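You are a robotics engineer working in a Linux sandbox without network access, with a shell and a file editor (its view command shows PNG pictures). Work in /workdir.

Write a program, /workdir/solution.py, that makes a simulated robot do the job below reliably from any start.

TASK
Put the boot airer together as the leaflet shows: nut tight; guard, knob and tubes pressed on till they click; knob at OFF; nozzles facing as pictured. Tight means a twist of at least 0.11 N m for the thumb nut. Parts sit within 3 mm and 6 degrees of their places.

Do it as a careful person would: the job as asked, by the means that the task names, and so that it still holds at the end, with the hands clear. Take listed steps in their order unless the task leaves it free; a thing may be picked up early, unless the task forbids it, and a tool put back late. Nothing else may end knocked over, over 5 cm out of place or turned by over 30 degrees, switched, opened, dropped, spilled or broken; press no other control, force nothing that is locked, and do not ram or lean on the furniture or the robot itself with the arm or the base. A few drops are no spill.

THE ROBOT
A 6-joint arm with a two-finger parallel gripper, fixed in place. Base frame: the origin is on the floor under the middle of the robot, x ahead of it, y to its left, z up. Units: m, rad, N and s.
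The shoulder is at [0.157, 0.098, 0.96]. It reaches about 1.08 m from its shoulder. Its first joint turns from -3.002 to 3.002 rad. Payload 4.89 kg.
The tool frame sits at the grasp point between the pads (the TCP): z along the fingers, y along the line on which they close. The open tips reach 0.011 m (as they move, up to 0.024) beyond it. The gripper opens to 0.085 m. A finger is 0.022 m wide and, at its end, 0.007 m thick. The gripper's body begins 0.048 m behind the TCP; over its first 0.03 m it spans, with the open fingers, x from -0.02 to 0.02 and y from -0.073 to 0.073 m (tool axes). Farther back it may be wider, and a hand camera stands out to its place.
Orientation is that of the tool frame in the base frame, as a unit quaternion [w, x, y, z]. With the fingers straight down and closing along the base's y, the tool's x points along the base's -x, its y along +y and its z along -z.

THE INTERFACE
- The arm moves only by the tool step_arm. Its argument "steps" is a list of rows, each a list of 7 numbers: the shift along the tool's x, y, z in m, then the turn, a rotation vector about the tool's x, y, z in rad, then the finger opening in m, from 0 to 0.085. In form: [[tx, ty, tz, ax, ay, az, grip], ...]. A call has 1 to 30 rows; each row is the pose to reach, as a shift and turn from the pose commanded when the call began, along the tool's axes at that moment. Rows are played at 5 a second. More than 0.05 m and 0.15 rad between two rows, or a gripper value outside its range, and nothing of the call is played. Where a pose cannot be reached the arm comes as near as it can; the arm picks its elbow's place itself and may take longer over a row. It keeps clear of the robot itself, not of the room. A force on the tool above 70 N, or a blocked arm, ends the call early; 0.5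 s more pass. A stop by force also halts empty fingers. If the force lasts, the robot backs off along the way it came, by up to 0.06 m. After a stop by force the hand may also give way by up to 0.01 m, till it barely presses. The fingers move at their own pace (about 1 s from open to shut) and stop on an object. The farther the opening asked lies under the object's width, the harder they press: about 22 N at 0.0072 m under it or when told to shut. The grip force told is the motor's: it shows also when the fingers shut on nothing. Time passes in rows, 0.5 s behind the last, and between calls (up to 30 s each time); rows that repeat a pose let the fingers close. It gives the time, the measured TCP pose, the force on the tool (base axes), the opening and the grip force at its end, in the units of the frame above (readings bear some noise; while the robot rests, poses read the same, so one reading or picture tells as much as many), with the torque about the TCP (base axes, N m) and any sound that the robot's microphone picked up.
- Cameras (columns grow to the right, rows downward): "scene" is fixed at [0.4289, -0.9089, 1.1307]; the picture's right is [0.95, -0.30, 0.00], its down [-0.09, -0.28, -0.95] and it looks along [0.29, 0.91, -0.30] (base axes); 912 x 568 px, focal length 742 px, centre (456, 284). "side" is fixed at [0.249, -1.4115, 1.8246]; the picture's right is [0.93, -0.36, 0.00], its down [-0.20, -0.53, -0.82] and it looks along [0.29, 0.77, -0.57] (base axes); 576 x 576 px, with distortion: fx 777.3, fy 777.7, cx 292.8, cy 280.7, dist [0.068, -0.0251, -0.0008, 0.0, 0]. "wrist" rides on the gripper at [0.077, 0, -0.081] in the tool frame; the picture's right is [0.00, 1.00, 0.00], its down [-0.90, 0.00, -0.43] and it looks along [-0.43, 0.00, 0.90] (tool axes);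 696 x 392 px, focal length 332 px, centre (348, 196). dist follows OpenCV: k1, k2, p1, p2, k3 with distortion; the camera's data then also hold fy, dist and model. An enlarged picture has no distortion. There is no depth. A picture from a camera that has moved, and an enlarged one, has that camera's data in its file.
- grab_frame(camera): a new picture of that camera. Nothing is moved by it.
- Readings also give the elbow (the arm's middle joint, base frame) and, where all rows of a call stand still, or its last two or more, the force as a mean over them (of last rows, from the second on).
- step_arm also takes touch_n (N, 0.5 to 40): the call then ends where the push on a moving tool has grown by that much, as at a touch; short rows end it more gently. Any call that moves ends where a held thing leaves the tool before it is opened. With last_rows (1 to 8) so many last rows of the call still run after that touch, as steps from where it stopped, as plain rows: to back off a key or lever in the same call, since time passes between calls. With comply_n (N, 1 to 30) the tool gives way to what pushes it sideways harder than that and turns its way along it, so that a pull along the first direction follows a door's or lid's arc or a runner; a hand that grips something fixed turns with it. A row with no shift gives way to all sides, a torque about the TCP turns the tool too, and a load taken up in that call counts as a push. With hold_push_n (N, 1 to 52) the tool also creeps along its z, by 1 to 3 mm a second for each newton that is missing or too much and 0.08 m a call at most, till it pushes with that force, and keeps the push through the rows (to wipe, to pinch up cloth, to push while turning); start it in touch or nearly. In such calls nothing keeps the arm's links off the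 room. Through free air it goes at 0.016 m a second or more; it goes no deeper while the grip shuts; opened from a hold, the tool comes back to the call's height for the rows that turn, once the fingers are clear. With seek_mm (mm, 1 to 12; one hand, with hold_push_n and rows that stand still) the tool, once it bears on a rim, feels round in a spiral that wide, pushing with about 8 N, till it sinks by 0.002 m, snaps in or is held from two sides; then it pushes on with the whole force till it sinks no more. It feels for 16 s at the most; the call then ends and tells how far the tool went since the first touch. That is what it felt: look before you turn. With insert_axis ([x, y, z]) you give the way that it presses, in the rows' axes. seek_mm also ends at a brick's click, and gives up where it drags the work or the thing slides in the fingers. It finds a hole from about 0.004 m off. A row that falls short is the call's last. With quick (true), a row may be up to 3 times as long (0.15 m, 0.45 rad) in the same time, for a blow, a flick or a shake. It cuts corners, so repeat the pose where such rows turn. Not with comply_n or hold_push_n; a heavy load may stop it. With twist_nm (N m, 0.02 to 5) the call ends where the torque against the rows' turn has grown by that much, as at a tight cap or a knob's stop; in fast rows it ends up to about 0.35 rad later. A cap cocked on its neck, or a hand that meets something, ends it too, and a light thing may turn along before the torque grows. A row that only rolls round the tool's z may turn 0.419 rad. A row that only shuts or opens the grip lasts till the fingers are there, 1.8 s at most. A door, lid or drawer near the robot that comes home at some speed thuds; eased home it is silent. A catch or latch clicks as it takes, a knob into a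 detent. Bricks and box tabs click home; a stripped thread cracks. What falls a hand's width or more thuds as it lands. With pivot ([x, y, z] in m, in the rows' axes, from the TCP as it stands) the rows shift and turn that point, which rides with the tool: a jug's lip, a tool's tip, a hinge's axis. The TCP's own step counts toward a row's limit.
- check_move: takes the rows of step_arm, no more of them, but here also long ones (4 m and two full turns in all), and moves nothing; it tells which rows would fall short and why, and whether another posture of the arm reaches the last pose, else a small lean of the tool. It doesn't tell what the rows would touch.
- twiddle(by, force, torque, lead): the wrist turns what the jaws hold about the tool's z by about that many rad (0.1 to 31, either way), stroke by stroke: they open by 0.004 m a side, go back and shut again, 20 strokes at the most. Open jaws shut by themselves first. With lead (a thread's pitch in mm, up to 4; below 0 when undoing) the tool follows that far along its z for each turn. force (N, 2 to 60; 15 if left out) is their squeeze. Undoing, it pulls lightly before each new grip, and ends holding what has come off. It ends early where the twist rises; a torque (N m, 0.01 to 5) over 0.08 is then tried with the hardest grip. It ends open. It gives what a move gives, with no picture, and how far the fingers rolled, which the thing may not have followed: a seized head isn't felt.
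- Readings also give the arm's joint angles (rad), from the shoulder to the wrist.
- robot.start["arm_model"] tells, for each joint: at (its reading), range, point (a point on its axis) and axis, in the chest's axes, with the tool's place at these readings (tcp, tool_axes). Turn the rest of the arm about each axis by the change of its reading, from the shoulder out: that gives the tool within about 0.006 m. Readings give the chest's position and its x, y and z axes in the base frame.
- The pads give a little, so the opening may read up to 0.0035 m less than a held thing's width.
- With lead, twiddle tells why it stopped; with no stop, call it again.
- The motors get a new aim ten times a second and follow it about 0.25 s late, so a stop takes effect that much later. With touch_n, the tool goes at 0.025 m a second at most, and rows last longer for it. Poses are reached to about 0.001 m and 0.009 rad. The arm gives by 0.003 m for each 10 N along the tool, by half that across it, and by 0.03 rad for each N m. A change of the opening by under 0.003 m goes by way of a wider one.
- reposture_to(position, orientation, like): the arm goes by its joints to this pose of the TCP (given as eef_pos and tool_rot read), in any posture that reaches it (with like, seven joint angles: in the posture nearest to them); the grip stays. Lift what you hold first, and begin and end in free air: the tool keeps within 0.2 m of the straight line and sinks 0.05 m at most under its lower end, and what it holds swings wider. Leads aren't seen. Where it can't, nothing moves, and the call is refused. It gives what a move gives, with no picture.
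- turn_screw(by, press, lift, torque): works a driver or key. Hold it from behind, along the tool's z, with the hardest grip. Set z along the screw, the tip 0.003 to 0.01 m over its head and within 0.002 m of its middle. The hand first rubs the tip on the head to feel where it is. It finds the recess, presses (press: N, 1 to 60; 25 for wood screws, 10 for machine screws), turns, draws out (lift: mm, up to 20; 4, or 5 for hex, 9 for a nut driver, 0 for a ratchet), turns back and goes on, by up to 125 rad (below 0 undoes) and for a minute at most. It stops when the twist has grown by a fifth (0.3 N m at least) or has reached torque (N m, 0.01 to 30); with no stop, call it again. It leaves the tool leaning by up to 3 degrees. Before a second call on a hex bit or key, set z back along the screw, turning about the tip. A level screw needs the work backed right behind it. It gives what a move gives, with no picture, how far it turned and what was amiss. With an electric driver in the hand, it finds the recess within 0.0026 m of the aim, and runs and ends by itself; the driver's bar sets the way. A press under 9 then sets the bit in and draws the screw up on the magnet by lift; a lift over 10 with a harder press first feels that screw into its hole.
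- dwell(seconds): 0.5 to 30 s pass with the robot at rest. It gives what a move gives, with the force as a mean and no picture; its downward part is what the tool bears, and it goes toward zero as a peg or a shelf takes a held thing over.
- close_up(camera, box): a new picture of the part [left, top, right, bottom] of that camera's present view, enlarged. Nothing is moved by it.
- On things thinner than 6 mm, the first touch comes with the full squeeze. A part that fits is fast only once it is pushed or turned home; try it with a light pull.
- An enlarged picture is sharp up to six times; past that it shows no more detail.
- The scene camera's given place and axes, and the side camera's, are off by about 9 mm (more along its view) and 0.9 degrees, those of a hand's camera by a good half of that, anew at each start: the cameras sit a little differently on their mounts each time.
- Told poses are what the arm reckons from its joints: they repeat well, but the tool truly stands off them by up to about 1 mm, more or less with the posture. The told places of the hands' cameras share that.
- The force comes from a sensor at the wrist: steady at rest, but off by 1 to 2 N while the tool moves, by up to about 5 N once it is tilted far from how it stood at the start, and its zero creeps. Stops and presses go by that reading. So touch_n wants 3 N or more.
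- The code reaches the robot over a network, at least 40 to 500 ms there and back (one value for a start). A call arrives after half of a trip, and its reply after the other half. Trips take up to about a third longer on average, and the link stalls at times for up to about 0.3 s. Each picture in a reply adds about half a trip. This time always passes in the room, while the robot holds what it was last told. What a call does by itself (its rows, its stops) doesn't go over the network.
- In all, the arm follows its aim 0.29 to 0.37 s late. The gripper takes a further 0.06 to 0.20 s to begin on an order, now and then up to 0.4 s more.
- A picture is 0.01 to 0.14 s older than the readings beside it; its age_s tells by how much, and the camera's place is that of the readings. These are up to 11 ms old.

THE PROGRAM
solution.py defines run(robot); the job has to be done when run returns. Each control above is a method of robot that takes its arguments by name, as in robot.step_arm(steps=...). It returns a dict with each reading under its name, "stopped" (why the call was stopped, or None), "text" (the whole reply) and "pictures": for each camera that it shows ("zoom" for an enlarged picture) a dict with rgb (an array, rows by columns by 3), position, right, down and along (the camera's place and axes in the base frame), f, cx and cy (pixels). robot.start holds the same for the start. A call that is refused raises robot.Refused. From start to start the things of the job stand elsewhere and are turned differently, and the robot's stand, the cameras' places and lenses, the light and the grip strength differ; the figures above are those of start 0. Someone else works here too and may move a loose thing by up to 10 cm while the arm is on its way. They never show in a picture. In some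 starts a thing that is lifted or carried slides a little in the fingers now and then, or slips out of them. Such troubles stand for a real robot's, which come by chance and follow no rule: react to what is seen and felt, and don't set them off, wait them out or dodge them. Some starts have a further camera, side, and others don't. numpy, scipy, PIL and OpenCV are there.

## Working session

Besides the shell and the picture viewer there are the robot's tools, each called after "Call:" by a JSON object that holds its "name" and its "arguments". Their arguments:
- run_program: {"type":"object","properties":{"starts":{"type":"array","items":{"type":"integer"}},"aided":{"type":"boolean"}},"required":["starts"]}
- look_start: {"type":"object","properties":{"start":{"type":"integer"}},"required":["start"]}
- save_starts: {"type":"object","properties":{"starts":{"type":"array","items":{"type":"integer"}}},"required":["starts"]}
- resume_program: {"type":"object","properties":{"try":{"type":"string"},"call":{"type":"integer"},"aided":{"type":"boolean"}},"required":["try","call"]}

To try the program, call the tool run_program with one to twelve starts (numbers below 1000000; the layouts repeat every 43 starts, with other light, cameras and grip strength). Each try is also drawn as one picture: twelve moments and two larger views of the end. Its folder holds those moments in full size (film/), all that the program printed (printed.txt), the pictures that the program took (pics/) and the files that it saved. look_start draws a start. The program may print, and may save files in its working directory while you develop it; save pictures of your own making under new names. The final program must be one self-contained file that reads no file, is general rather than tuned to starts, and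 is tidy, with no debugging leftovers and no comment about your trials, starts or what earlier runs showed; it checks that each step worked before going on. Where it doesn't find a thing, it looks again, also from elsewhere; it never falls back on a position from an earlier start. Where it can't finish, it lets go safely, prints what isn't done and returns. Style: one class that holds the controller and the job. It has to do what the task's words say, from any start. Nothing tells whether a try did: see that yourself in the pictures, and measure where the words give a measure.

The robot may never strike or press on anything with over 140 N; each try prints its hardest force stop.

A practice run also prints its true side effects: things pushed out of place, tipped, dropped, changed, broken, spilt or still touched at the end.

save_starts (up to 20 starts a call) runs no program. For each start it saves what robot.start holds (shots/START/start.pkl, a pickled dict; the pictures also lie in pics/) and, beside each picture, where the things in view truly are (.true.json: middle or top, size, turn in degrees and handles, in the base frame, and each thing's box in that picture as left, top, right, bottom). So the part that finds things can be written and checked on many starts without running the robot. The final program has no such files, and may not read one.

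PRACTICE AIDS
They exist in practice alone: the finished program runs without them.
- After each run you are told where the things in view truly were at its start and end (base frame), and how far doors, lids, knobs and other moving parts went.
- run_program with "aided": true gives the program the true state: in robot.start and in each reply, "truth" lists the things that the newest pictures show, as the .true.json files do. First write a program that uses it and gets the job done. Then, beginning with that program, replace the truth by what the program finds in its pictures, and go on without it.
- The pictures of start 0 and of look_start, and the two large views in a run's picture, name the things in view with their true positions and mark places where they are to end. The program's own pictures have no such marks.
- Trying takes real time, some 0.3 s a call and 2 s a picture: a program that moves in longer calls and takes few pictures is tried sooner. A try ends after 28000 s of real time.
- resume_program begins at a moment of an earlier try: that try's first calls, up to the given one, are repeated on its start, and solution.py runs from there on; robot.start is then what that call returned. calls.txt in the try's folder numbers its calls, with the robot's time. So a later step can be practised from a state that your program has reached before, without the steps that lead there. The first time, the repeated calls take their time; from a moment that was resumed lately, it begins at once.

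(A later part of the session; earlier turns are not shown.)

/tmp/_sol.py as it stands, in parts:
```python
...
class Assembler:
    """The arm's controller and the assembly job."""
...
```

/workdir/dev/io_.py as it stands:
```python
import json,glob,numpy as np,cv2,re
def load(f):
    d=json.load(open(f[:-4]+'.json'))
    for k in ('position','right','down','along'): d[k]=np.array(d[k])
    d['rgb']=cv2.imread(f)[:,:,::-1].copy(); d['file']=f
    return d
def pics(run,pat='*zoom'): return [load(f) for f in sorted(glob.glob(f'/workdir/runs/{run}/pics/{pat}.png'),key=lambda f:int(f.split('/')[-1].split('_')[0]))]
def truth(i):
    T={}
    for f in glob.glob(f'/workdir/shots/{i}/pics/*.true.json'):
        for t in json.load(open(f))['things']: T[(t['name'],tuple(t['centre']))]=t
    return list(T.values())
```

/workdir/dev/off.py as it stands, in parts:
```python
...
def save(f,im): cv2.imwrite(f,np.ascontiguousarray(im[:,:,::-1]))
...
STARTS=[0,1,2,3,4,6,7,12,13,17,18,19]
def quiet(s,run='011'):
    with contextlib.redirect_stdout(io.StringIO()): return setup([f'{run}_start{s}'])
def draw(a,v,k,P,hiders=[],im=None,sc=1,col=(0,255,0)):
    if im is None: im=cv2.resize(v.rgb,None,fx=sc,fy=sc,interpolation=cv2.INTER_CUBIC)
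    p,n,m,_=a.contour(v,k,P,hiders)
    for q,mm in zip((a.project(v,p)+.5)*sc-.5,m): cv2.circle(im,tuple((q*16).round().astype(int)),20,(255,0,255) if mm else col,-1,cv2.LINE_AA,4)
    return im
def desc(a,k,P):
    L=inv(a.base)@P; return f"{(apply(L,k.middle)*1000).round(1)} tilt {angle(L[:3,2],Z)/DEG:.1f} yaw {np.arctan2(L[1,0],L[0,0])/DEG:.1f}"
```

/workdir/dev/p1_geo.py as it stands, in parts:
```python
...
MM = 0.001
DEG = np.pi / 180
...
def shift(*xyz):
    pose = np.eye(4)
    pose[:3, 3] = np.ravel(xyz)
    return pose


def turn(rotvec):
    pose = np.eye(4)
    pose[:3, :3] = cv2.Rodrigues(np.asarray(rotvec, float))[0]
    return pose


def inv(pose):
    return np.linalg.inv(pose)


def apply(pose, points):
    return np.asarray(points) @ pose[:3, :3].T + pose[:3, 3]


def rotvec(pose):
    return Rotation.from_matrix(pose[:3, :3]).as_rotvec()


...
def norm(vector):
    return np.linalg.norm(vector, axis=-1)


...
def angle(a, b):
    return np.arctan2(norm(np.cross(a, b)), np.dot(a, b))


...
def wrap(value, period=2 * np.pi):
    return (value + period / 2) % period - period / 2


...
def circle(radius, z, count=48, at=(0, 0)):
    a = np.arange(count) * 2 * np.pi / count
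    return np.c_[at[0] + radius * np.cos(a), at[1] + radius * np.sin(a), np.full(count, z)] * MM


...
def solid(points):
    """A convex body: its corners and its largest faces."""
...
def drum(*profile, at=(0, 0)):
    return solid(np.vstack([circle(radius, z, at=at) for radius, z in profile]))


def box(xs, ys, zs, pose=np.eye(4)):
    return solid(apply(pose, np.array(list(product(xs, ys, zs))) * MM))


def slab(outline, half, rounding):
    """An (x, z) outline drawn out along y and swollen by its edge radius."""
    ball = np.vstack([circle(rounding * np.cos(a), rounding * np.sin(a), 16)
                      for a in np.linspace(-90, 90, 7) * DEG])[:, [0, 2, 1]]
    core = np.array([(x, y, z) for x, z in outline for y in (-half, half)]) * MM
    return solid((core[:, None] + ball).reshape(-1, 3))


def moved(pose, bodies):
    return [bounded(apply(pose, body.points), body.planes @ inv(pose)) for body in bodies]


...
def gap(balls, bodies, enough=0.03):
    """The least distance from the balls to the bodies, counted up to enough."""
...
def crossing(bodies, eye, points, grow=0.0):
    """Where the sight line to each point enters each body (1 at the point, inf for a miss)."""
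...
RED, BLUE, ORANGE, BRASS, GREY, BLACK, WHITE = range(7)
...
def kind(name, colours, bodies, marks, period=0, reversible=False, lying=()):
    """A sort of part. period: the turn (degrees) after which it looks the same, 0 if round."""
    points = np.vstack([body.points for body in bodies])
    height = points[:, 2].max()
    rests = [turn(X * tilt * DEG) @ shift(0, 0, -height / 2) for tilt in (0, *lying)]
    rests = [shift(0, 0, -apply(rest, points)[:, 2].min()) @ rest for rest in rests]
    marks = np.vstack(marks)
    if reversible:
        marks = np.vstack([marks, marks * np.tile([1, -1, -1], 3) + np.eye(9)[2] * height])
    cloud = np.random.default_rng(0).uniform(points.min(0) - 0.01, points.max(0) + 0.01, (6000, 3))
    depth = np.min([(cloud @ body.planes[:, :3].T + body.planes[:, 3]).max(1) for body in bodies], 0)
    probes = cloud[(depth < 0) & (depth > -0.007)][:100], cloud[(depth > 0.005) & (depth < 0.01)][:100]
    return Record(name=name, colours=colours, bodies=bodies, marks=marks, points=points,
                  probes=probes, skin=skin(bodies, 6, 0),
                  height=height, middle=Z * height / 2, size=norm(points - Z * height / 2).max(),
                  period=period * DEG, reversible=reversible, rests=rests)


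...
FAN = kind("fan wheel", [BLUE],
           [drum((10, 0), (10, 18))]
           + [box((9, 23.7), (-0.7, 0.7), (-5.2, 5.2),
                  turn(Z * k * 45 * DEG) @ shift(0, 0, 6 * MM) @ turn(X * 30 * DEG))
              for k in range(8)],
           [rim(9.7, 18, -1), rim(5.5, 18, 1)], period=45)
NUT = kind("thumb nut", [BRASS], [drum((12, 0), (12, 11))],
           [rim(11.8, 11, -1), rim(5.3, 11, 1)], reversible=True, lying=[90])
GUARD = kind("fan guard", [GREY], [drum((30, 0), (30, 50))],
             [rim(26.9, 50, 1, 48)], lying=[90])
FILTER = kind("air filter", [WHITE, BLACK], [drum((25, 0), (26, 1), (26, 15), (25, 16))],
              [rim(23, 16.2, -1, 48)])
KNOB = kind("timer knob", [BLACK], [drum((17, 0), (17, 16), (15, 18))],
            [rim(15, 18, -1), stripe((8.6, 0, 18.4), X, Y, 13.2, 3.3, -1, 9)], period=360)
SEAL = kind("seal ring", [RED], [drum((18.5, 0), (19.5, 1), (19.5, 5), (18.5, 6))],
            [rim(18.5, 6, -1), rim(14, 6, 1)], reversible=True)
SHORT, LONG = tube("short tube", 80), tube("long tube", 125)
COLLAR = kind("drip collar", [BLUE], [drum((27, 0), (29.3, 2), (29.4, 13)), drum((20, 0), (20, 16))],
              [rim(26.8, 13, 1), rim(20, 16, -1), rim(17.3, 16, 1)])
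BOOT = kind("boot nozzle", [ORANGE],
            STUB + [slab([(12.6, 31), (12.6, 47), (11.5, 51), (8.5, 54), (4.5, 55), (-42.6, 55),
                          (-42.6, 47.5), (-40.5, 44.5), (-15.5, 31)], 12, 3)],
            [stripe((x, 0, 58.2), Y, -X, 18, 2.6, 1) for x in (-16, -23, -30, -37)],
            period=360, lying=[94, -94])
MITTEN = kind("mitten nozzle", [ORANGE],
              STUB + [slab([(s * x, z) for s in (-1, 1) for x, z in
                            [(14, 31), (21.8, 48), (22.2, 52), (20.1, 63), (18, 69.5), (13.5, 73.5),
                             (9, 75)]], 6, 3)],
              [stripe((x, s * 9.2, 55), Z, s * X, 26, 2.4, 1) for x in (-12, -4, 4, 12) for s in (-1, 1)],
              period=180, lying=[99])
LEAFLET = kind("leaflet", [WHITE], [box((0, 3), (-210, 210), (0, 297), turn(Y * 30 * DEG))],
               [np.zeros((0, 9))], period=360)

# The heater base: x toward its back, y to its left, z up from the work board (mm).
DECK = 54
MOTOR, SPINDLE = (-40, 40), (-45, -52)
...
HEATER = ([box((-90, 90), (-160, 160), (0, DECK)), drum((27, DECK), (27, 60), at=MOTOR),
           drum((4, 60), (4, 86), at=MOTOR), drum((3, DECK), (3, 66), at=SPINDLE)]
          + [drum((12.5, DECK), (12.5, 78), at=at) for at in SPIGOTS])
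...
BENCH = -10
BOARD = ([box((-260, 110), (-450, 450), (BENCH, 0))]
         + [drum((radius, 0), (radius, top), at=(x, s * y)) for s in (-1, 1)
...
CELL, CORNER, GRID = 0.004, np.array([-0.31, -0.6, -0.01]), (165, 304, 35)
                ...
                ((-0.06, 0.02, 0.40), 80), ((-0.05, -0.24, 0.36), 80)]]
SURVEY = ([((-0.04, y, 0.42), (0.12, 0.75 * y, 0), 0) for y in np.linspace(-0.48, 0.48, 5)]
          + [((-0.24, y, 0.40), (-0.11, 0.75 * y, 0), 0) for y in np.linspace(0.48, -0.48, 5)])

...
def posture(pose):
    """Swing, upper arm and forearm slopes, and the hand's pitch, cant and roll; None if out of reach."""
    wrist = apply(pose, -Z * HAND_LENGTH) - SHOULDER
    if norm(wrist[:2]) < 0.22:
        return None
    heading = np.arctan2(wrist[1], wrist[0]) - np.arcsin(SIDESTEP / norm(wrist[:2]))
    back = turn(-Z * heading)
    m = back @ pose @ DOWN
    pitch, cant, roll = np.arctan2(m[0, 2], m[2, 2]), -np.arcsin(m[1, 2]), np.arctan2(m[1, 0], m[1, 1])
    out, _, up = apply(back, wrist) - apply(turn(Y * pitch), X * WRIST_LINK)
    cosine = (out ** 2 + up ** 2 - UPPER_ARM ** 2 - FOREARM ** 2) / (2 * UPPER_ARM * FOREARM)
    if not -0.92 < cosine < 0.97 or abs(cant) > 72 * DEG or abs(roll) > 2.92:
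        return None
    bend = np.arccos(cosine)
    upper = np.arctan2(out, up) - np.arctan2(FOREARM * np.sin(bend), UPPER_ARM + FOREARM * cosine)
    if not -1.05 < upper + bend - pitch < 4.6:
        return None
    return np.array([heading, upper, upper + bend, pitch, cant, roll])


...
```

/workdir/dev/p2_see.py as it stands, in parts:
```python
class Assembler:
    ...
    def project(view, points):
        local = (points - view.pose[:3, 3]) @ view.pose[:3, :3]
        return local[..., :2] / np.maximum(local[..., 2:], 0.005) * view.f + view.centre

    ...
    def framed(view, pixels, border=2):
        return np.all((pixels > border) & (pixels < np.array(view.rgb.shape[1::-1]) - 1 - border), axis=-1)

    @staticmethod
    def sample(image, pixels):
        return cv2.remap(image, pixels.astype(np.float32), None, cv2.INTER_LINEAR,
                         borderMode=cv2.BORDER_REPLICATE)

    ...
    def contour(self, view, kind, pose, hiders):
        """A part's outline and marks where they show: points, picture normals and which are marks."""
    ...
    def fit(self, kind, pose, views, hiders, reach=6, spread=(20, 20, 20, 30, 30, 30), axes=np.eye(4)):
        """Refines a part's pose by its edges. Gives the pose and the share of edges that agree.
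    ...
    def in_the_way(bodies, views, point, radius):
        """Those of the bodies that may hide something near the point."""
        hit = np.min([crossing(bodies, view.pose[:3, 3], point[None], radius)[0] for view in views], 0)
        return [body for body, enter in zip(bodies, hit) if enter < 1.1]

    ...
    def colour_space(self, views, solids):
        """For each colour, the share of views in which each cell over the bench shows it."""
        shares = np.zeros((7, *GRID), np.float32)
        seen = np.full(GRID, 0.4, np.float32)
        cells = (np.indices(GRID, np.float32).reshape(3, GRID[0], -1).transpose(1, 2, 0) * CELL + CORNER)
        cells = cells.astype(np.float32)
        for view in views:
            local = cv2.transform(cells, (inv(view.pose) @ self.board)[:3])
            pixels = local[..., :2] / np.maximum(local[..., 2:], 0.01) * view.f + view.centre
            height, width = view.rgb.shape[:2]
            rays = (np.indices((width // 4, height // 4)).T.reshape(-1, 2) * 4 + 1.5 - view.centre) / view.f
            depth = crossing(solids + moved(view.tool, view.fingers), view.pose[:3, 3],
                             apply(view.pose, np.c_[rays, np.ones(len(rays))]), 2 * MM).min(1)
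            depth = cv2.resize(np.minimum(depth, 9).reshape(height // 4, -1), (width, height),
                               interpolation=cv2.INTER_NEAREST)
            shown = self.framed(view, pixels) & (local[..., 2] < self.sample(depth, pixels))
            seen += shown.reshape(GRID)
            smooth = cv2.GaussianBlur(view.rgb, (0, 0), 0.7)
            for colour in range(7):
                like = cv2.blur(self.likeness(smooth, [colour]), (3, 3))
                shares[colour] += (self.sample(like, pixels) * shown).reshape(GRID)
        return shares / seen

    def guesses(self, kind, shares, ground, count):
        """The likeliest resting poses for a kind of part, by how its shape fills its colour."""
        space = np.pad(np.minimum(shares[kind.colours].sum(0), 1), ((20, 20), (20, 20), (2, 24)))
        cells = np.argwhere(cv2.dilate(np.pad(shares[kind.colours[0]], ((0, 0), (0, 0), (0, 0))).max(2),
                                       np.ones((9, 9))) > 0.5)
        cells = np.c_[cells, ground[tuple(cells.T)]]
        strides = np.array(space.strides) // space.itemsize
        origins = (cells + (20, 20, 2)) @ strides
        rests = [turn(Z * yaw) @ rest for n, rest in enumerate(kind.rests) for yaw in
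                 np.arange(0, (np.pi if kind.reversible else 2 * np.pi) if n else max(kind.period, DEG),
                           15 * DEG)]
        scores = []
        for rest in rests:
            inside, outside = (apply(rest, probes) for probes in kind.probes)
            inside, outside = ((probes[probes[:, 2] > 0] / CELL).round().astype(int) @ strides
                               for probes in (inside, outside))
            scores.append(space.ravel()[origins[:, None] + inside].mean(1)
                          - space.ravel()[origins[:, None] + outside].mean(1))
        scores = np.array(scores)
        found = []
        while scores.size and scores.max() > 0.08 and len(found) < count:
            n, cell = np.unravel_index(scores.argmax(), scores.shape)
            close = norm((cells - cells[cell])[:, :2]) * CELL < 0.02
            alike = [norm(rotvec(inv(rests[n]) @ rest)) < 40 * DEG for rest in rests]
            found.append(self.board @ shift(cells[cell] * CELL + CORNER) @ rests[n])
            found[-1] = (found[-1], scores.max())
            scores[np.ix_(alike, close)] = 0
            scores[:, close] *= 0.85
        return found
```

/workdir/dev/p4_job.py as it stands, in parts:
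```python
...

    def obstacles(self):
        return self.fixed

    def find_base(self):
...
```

View /tmp/m.png

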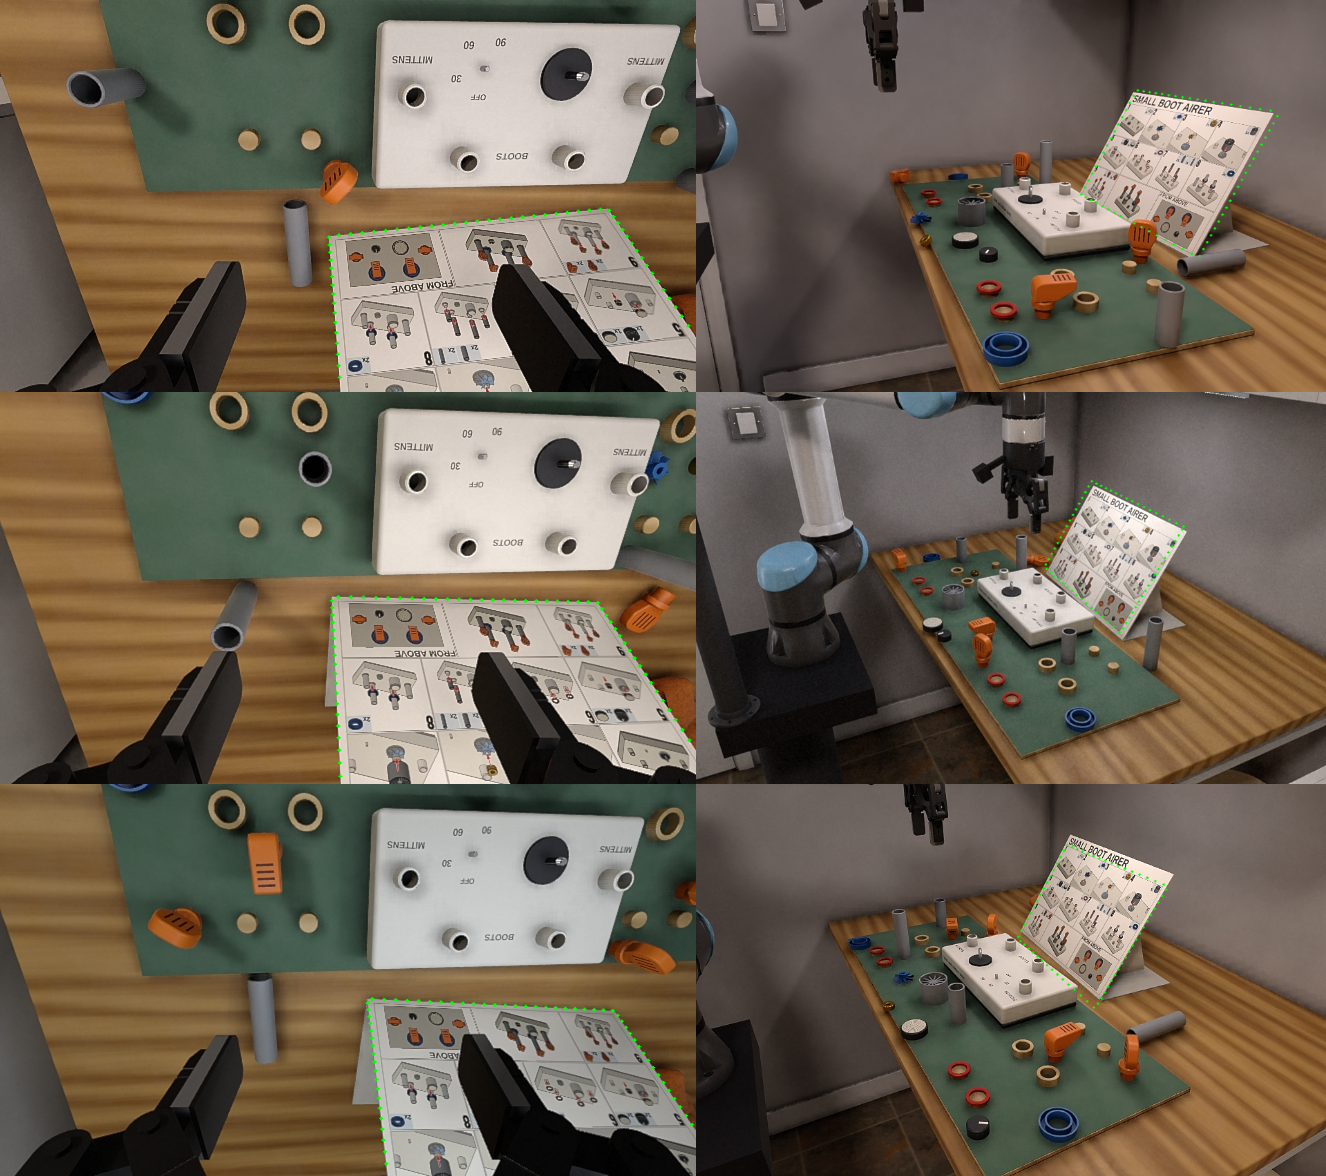

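```bash
cd /workdir && python3 - <<'E'
s=open('/workdir/dev/p2_see.py').read()
i=s.index("    def guesses(self")
s=s[:i]+'''    def guesses(self, kind, shares, ground, count):
        """The likeliest resting poses for a kind of part, by how well its shape fills its colour."""
        border = np.array([20, 20, 32])
        space = np.pad(np.minimum(shares[kind.colours].sum(0), 1), border[:, None])
        cells = np.argwhere(cv2.dilate(shares[kind.colours[0]].max(2), np.ones((9, 9))) > 0.45)
        cells = np.c_[cells, ground[tuple(cells.T)]]
        strides = np.array(space.strides) // space.itemsize
        origins = (cells + border) @ strides

        def filling(probes):
            offsets = (probes[probes[:, 2] > 0] / CELL).round().astype(int) @ strides
            return space.ravel()[origins[:, None] + offsets].mean(1)

        spans = [max(kind.period, DEG)] + [np.pi if kind.reversible else 2 * np.pi] * len(kind.rests)
        rests = [turn(Z * yaw) @ rest for rest, span in zip(kind.rests, spans)
                 for yaw in np.arange(0, span, 15 * DEG)]
        scores = np.array([filling(apply(rest, kind.inside)) - filling(apply(rest, kind.outside))
                           for rest in rests])
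        found = []
        while len(found) < count and scores.max(initial=0) > 0.06:
            best, cell = np.unravel_index(scores.argmax(), scores.shape)
            found.append(self.board @ shift(cells[cell] * CELL + CORNER) @ rests[best])
            close = norm((cells - cells[cell])[:, :2]) * CELL < 0.015
            alike = [norm(rotvec(inv(rests[best]) @ rest)) < 35 * DEG for rest in rests]
            scores[np.ix_(alike, close)] = 0
            scores[:, close] *= 0.8
        return found

    def best_views(self, kind, pose, views, hiders, count=5):
        worth = [self.contour(view, kind, pose, hiders)[3] / norm(view.pose[:3, 3] - pose[:3, 3])
                 if self.framed(view, self.project(view, apply(pose, kind.middle))) else 0
                 for view in views]
        return [views[i] for i in np.argsort(worth)[::-1][:count] if worth[i] > 0.4 * max(worth)]

    def aim_knob(self, pose, views):
        """Turns a knob's pose so that its x lies along the white pointer."""
        spokes = np.stack([circle(radius, 18.4, 72) for radius in range(4, 14)])
        glow = np.zeros(72)
        for view in views:
            pixels = self.project(view, apply(pose, spokes))
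            glow += (self.sample(view.rgb, pixels).min(2) * self.framed(view, pixels)).sum(0)
        return pose @ turn(Z * np.argmax(glow + np.roll(glow, 1) + np.roll(glow, -1)) * 5 * DEG)

    def match(self, kind, guess, views, bodies):
        """Fits a rough guess to the survey's pictures: the pose and its quality."""
        hiders = self.in_the_way(bodies, views, apply(guess, kind.middle), kind.size)
        views = self.best_views(kind, guess, views, hiders)
        pose, quality = self.fit(kind, guess, views, hiders, 7)
        if kind is KNOB:
            pose = self.aim_knob(pose, views)
        return self.fit(kind, pose, views, hiders, 4) if quality > 0.2 else (pose, quality)

    def find_leaflet(self, views):
        hiders = moved(self.base, HEATER[:1])
        for yaw, y in product((0, 8, -8), (0, -0.06, 0.06, -0.12, 0.12, -0.18, 0.18)):
            pose = self.board @ shift(0.162, y, -0.0045) @ turn(Z * yaw * DEG)
            for reach in (35, 12):
                pose, quality = self.fit(LEAFLET, pose, views, hiders, reach, (30, 30, 0.5, 0.1, 0.1, 10))
            if quality > 0.65:
                return pose
        return None

    def find_parts(self, views):
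        """Finds anew every part that is not yet fitted."""
        self.parts = [part for part in self.parts if part.seat]
        fitted = [body for part in self.parts for body in moved(part.pose, part.kind.bodies)]
        shares = self.colour_space(views, moved(self.base, HEATER[:2]) + self.leaflet + fitted)
        floors = BOARD[:1] + SEAL_STANDS + moved(inv(self.board) @ self.base, HEATER[:1])
        columns = np.indices((*GRID[:2], 1)).reshape(3, -1).T * CELL + CORNER
        ground = np.maximum(1 - crossing(floors, Z * 20, columns).min(1), 0) * 20 / CELL
        ground = ground.round().astype(int).reshape(GRID[:2])
        for kind, count in STOCK:
            wanted = count - sum(part.kind is kind for part in self.parts)
            bodies = self.obstacles()
            tries = [self.match(kind, guess, views, bodies)
                     for guess in self.guesses(kind, shares, ground, wanted * (2 + 2 * len(kind.rests)))]
            for pose, quality in sorted(tries, key=lambda entry: -entry[1]):
                core = np.c_[apply(pose, (kind.inside + kind.middle) / 2), np.zeros(len(kind.inside))]
                if wanted and quality > 0.42 and gap(core, self.obstacles()) > -3 * MM:
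                    self.parts.append(Record(kind=kind, pose=pose, seat=None, hold=None, quality=quality))
                    wanted -= 1
'''
s=s.replace('''        cells = (np.indices(GRID, np.float32).reshape(3, GRID[0], -1).transpose(1, 2, 0) * CELL + CORNER)
        cells = cells.astype(np.float32)
''','''        cells = np.indices(GRID).reshape(3, GRID[0], -1).transpose(1, 2, 0) * CELL + CORNER
        cells = np.ascontiguousarray(cells, np.float32)
''')
s=s.replace("pixels = local[..., :2] / np.maximum(local[..., 2:], 0.01) * view.f + view.centre\n            height","pixels = local[..., :2] / np.maximum(local[..., 2:], 0.01) * view.f + np.float32(view.centre)\n            height")
s=s.replace("pixels.astype(np.float32), None, cv2.INTER_LINEAR","np.asarray(pixels, np.float32), None, cv2.INTER_LINEAR")
s=s.replace('''        return np.all((pixels > border) & (pixels < np.array(view.rgb.shape[1::-1]) - 1 - border), axis=-1)
''','''        (height, width), u, v = view.rgb.shape[:2], pixels[..., 0], pixels[..., 1]
        return (u > border) & (v > border) & (u < width - 1 - border) & (v < height - 1 - border)
''')
open('/workdir/dev/p2_see.py','w').write(s)
s=open('/workdir/dev/p1_geo.py').read()
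i=s.index("BOARD = ("); j=s.index("ROOM = ")
s=s[:i]+'''SEAL_STANDS = [drum((16.5, 0), (16.5, 8), at=(-212, y)) for y in (-310, -235, 235, 310)]
BOARD = ([box((-260, 110), (-450, 450), (BENCH, 0))] + SEAL_STANDS
         + [drum((19, 0), (19, 16), at=(-88, y)) for y in (-320, -235, 235, 320)]
         + [drum((12.5, 0), (12.5, 16), at=(38, y)) for y in (-310, -235, 235, 310)])
'''+s[j:]
s=s.replace("probes = cloud[(depth < 0) & (depth > -0.007)][:100], cloud[(depth > 0.005) & (depth < 0.01)][:100]","inside, outside = (cloud[np.abs(depth - middle) < 0.003][:100] for middle in (-0.003, 0.007))")
s=s.replace("probes=probes, skin","inside=inside, outside=outside, skin")
s=s.replace("\n# The heater base:",'''STOCK = [(GUARD, 1), (LONG, 2), (SHORT, 2), (BOOT, 2), (MITTEN, 2), (COLLAR, 2), (FILTER, 1),
         (FAN, 1), (SEAL, 4), (KNOB, 1), (NUT, 1)]

# The heater base:''')
s=s.replace("ROOM = ",'''LEAFLET_STAND = [solid(np.vstack([LEAFLET.points, LEAFLET.points * [1, 1, 0]])),
                 box((0, 160), (-235, 235), (-6, -2))]
LEAFLET_ZONE = [solid(np.vstack([box((130, 330), (-360, 320), (0,) * 2).points if 0 else
                                 np.array(list(product((130, 330), (-360, 320), [0]))) * MM,
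                                 np.array(list(product((270, 330), (-360, 320), [255]))) * MM]))]
ROOM = ''')
i=s.index("LEAFLET_ZONE"); j=s.index("ROOM = ")
s=s[:i]+'''LEAFLET_ZONE = [slab([(135, 0), (330, 0), (275, 250), (330, 250)], 330, 5)]
'''+s[j:]
s=s.replace("if norm(wrist[:2]) < 0.22:","if norm(wrist[:2]) < 0.27:")
open('/workdir/dev/p1_geo.py','w').write(s)
s=open('/workdir/dev/p4_job.py').read()
s=s.replace('''    def obstacles(self):
        return self.fixed
''','''    def obstacles(self, but=None):
        """Everything solid about the bench, save the part in the hand and the one given."""
        return (self.furniture + self.leaflet + moved(self.base, HEATER)
                + [body for part in self.parts if part is not but and part is not self.load
                   for body in moved(part.pose, part.kind.bodies)])
''')
open('/workdir/dev/p4_job.py','w').write(s)
E
cat >> dev/off.py <<'E'
def world(s,run='011'):
    a,V=quiet(s,run); a.load=None; a.furniture=moved(a.board,BOARD+ROOM); L=a.find_leaflet(V[6:11]); a.L=L
    a.leaflet=moved(L,LEAFLET_STAND) if L is not None else moved(a.board,LEAFLET_ZONE)
    a.find_parts(V[6:16]); return a,V
def compare(a,T):
    off=a.base[:3,3]-[t for t in T if t['name']=='heater base'][0]['centre']+[0,0,.043]; out=[]
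    for p in a.parts:
        c=apply(p.pose,(p.kind.points.min(0)+p.kind.points.max(0))/2); tt=[t for t in T if t['name']==p.kind.name]; tilt=angle(p.pose[:3,2],Z)/DEG
        t=min(tt,key=lambda t:norm(c-off-t['centre'])) if tt else None
        if t and 'tube' not in p.kind.name:
            e=norm(c-off-t['centre'])*1000; de=tilt-t.get('tilt',tilt)
            if e>2 or abs(de)>5 or p.quality<.7: out.append(f'{p.kind.name} q{p.quality:.2f} e{e:.1f} dt{de:.0f}')
        elif tilt>5 or p.quality<.75: out.append(f'{p.kind.name} q{p.quality:.2f} t{tilt:.0f}')
    return out
E
cat > dev/t_find.py <<'E'
exec(open('/workdir/dev/off.py').read())
for s in STARTS[int(sys.argv[1])::2]:
    t=time.time(); a,V=world(s); print(s,len(a.parts),'leaflet' if a.L is None else '',f'{time.time()-t:.0f}s',compare(a,truth(s)),[k.name for k,n in STOCK if sum(p.kind is k for p in a.parts)<n],flush=True)
    pickle.dump((a.base,a.L,[(p.kind.name,p.pose) for p in a.parts]),open(f'/tmp/w{s}.pkl','wb'))
E
export OMP_NUM_THREADS=1 OPENBLAS_NUM_THREADS=1; (python3 dev/t_find.py 0 & python3 dev/t_find.py 1; wait)
```

```text
0 19  19s ['fan guard q0.53 e516.6 dt89', 'long tube q0.86 t90', 'thumb nut q0.51 e0.6 dt74'] []
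1 19  23s ['fan guard q0.48 e605.0 dt87', 'short tube q0.88 t90', 'air filter q0.62 e2.1 dt0', 'timer knob q0.69 e1.4 dt-3'] []
2 18  19s ['fan guard q0.48 e1.0 dt85', 'long tube q0.99 t97', 'air filter q0.66 e0.7 dt1'] ['mitten nozzle']
3 17  17s ['short tube q0.85 t95'] ['fan guard', 'fan wheel']
4 18  19s ['long tube q0.97 t91', 'air filter q0.70 e1.0 dt1'] ['fan guard']
6 16  20s ['long tube q0.97 t94', 'drip collar q0.85 e2.0 dt2', 'air filter q0.57 e0.7 dt0', 'fan wheel q0.67 e0.3 dt2', 'timer knob q0.69 e1.4 dt5', 'thumb nut q0.81 e1.3 dt8'] ['fan guard', 'boot nozzle', 'mitten nozzle']
7 17  20s ['short tube q0.78 t91'] ['fan guard', 'fan wheel']
12 18  19s ['short tube q0.95 t91', 'air filter q0.69 e0.9 dt0', 'fan wheel q0.67 e0.8 dt1'] ['fan guard']
13 18  21s ['long tube q1.00 t94', 'drip collar q0.97 e2.5 dt-1'] ['fan guard']
17 19  22s ['fan guard q0.48 e586.8 dt90', 'long tube q0.87 t90', 'air filter q0.67 e1.4 dt1'] []
19 18  18s ['fan guard q0.50 e397.9 dt90'] ['fan wheel']
18 17  21s ['long tube q0.89 t90', 'air filter q0.63 e1.6 dt0', 'fan wheel q0.67 e1.2 dt1', 'thumb nut q0.77 e3.8 dt146'] ['fan guard', 'mitten nozzle']
```

```bash
cd /workdir && cat > /tmp/d.py <<'E'
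exec(open('/workdir/dev/off.py').read())
om=Assembler.match; N={}
def m(self,k,g,v,b):
    r=om(self,k,g,v,b)
    N[k.name]=N.get(k.name,0)+1
    if k in(GUARD,LONG,NUT) and N[k.name]<=6: print(k.name,desc(self,k,g),'->',desc(self,k,r[0]),round(r[1],2))
    return r
Assembler.match=m
oc=Assembler.colour_space
def c(self,*x):
    r=oc(self,*x); self.sh=r; return r
Assembler.colour_space=c
a,V=world(6)
ims=[]
for i in (7,9,12,14):
    im=V[i].rgb.copy()
    for p in a.parts:
        if a.framed(V[i],a.project(V[i],p.pose[:3,3])): draw(a,V[i],p.kind,p.pose,im=im)
    ims.append(im)
g=np.hstack([cv2.resize((a.sh[GREY][:,:,z]*255).astype(np.uint8),(696,378)) for z in (6,24)])
save('/tmp/m.png',np.vstack([np.hstack(ims[:2]),np.hstack(ims[2:]),np.dstack([g]*3)]))
E
python3 /tmp/d.py
```

```text
fan guard [-246.   48.   28.] tilt 90.0 yaw 90.0 -> [-247.2   47.1   30.9] tilt 92.4 yaw 89.6 0.15
fan guard [-246.   32.   28.] tilt 90.0 yaw 90.0 -> [-244.9   34.    27.6] tilt 86.4 yaw 81.7 0.28
fan guard [-246.   52.   28.] tilt 90.0 yaw -90.0 -> [-244.8   51.9   29.9] tilt 92.6 yaw -85.8 0.17
fan guard [-142.  252.   28.] tilt 90.0 yaw -165.0 -> [-141.   253.    32.1] tilt 89.8 yaw -168.1 0.09
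fan guard [-246.   68.   28.] tilt 90.0 yaw 90.0 -> [-244.5   68.    32.4] tilt 88.9 yaw 96.7 0.21
fan guard [-246.   32.   28.] tilt 90.0 yaw -90.0 -> [-244.9   34.    27.6] tilt 93.5 yaw -98.3 0.28
long tube [ 78.  300.   60.5] tilt 0.0 yaw 0.0 -> [ 77.6 299.5  63.1] tilt 0.2 yaw 0.0 0.81
long tube [-102.  -416.    60.5] tilt 0.0 yaw 0.0 -> [-101.1 -415.7   62.6] tilt 0.1 yaw 0.0 0.89
long tube [-298.  548.    6.] tilt 90.0 yaw 0.0 -> [-300.2  564.     9.9] tilt 94.0 yaw -0.4 0.97
long tube [ -70.  -356.    60.5] tilt 0.0 yaw 0.0 -> [ -70.8 -359.1   57. ] tilt 0.6 yaw -0.0 0.28
long tube [-146.   248.    60.5] tilt 0.0 yaw 0.0 -> [-144.7  247.7   64.5] tilt 0.7 yaw -0.0 0.28
long tube [-298.  564.    6.] tilt 90.0 yaw 0.0 -> [-300.6  563.3    6.9] tilt 99.9 yaw -1.1 0.97
thumb nut [-30. 256.  10.] tilt 90.0 yaw 105.0 -> [-28.2 258.8   7.4] tilt 130.0 yaw 108.8 0.65
thumb nut [-30. 256.  10.] tilt 90.0 yaw 15.0 -> [-28.2 258.9   9.6] tilt 101.4 yaw 13.6 0.53
thumb nut [-30. 256.  10.] tilt 90.0 yaw 150.0 -> [-29.2 256.8  10. ] tilt 91.5 yaw 154.6 0.49
thumb nut [-26.  260.    3.5] tilt 0.0 yaw 0.0 -> [-28.  258.8   6.6] tilt 8.4 yaw 0.3 0.81
thumb nut [-30. 260.  10.] tilt 90.0 yaw 60.0 -> [-29.3 259.4  11. ] tilt 86.9 yaw 56.8 0.47
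thumb nut [-26.  276.    3.5] tilt 0.0 yaw 0.0 -> [-27.  274.6   3.1] tilt 3.0 yaw -0.0 0.15
```

View /tmp/m.png

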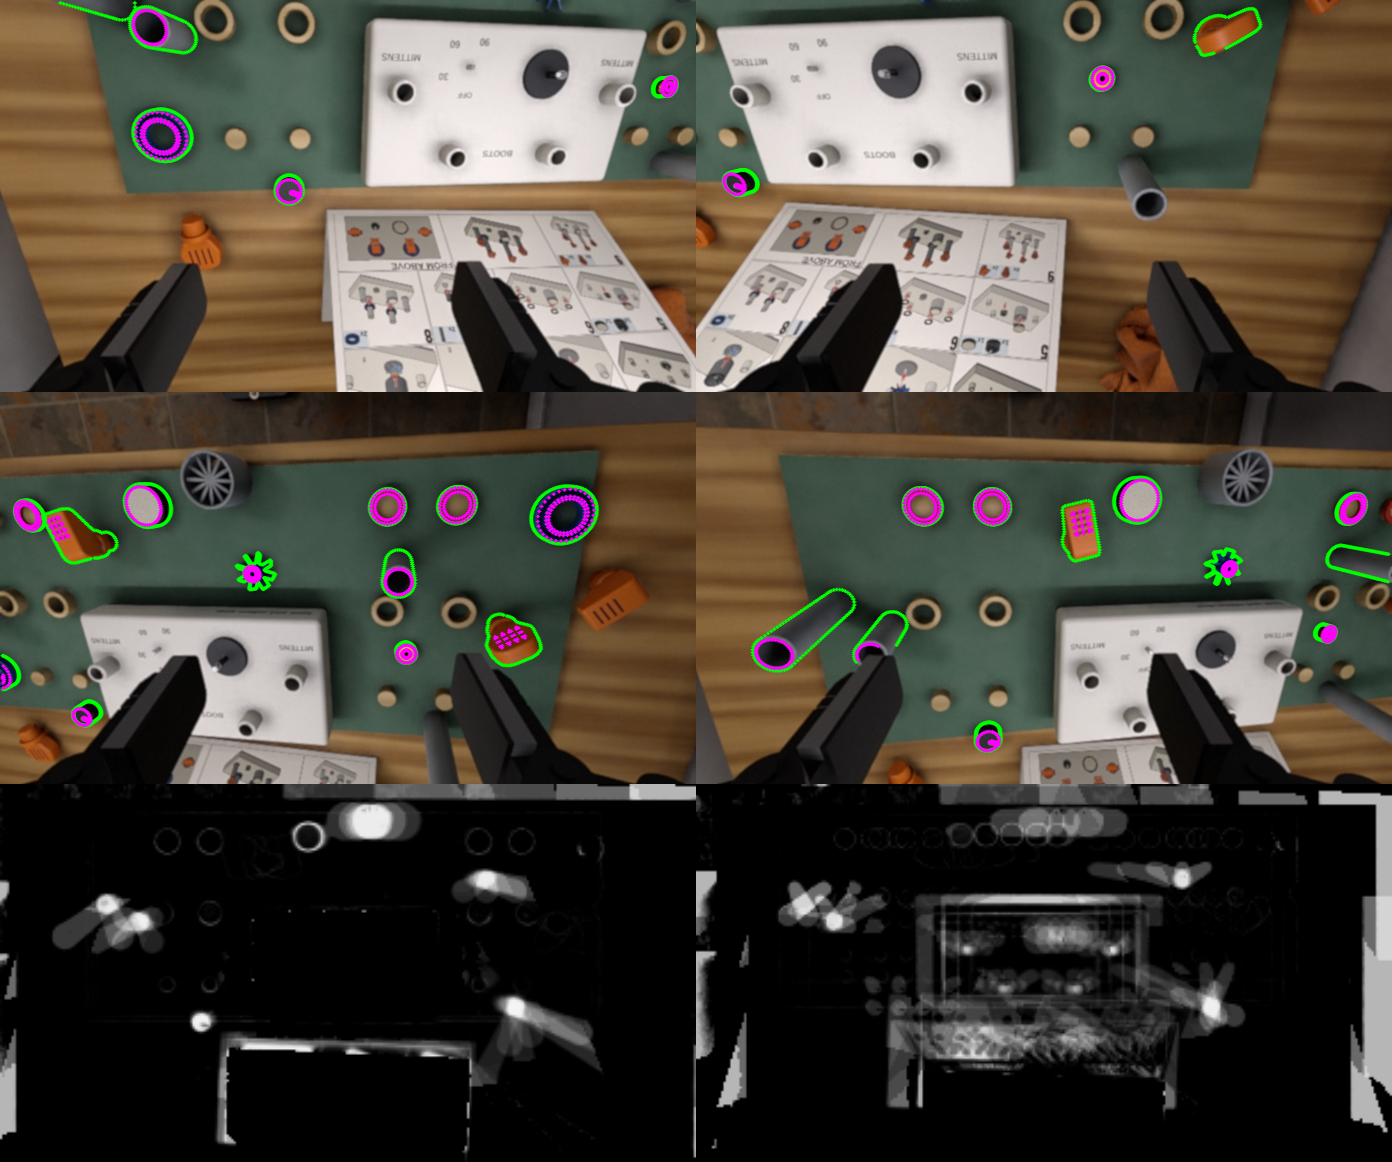

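```bash
cd /workdir && python3 - <<'E'
s=open('/workdir/dev/p2_see.py').read()
i=s.index("        spans = [max(kind"); j=s.index("    def aim_knob")
s=s[:i]+'''        found = []
        for number, rest in enumerate(kind.rests):
            span = (np.pi if kind.reversible else 2 * np.pi) if number else max(kind.period, DEG)
            yaws = np.arange(0, span, 12 * DEG)
            poses = [turn(Z * yaw) @ rest for yaw in yaws]
            scores = np.array([filling(apply(pose, kind.inside)) - 0.8 * filling(apply(pose, kind.outside))
                               for pose in poses])
            for _ in range((count + 1) * (3 if span > 2 else 1) + 1):
                if scores.max(initial=0) < 0.06:
                    break
                best, cell = np.unravel_index(scores.argmax(), scores.shape)
                found.append(self.board @ shift(cells[cell] * CELL + CORNER) @ poses[best])
                distance = norm((cells - cells[cell])[:, :2]) * CELL
                scores[np.ix_(np.abs(wrap(yaws - yaws[best], span)) < span / 7, distance < 0.02)] = 0
                scores[:, distance < 0.035] *= 0.75
        return found

'''+s[j:]
i=s.index("    def match(self"); j=s.index("    def find_leaflet")
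s=s[:i]+'''    def match(self, kind, guess, views, bodies):
        """Fits a rough guess to the views that show it best: the pose and its quality."""
        middle = apply(guess, kind.middle)
        hiders = self.in_the_way(bodies, views, middle, kind.size)
        ranked = sorted([(self.contour(view, kind, guess, hiders)[3], view) for view in views
                         if self.framed(view, self.project(view, middle))],
                        key=lambda entry: -entry[0] / norm(entry[1].pose[:3, 3] - middle))
        views = [view for share, view in ranked[:5] if share > 0.35]
        if len(views) < 2 or max(share for share, _ in ranked) < 0.65:
            return guess, 0.0
        pose, quality = self.fit(kind, guess, views, hiders, 8, (20, 20, 1, 1.5, 1.5, 30))
        if kind is KNOB:
            pose = self.aim_knob(pose, views)
        return self.fit(kind, pose, views, hiders, 5) if quality > 0.15 else (pose, quality)

'''+s[j:]
s=s.replace("        cells = np.c_[cells, ground[tuple(cells.T)]]\n","        cells = cells[np.all((cells > 4) & (cells < np.array(GRID[:2]) - 5), axis=1)]\n        cells = np.c_[cells, ground[tuple(cells.T)]]\n")
s=s.replace('''            tries = [self.match(kind, guess, views, bodies)
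                     for guess in self.guesses(kind, shares, ground, wanted * (2 + 2 * len(kind.rests)))]
''','''            tries = [self.match(kind, guess, views, bodies)
                     for guess in (self.guesses(kind, shares, ground, wanted) if wanted else [])]
''')
s=s.replace("seen = np.full(GRID, 0.4, np.float32)","seen = np.full(GRID, 0.8, np.float32)")
open('/workdir/dev/p2_see.py','w').write(s)
s=open('/workdir/dev/p1_geo.py').read()
s=s.replace("(0.12, 0.75 * y, 0)","(0.10, 0.95 * y, 0)").replace("((-0.24, y, 0.40), (-0.11, 0.75 * y, 0), 0)","((-0.28, y, 0.40), (-0.13, 0.95 * y, 0), 0)")
open('/workdir/dev/p1_geo.py','w').write(s)
E
sed -i 's/a.find_parts(V\[6:16\])/a.find_parts(V[:16])/' dev/off.py
export OMP_NUM_THREADS=1 OPENBLAS_NUM_THREADS=1; (python3 dev/t_find.py 0 & python3 dev/t_find.py 1; wait)
```

```text
1 19  36s ['short tube q0.88 t90', 'air filter q0.49 e1.5 dt3', 'timer knob q0.68 e1.2 dt-7'] []
0 19  37s ['long tube q0.86 t90', 'thumb nut q0.65 e2.2 dt-20'] []
3 19  33s [] []
2 19  33s ['air filter q0.62 e1.2 dt2'] []
6 19  33s ['air filter q0.46 e2.6 dt4', 'timer knob q0.69 e1.5 dt5', 'thumb nut q0.82 e1.4 dt7'] []
4 19  34s ['long tube q0.96 t91', 'air filter q0.63 e1.8 dt2'] []
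12 19  30s ['short tube q0.89 t89', 'air filter q0.59 e3.3 dt1', 'thumb nut q0.82 e0.8 dt5'] []
7 19  30s ['short tube q0.79 t91', 'air filter q0.69 e0.9 dt1'] []
17 19  28s ['long tube q0.81 t90', 'air filter q0.61 e1.6 dt2'] []
13 19  27s ['drip collar q0.95 e2.3 dt-1', 'thumb nut q0.60 e1.7 dt-10'] []
18 19  24s ['long tube q0.91 t90', 'air filter q0.53 e3.9 dt1', 'thumb nut q0.80 e2.3 dt8'] []
19 19  26s [] []
```

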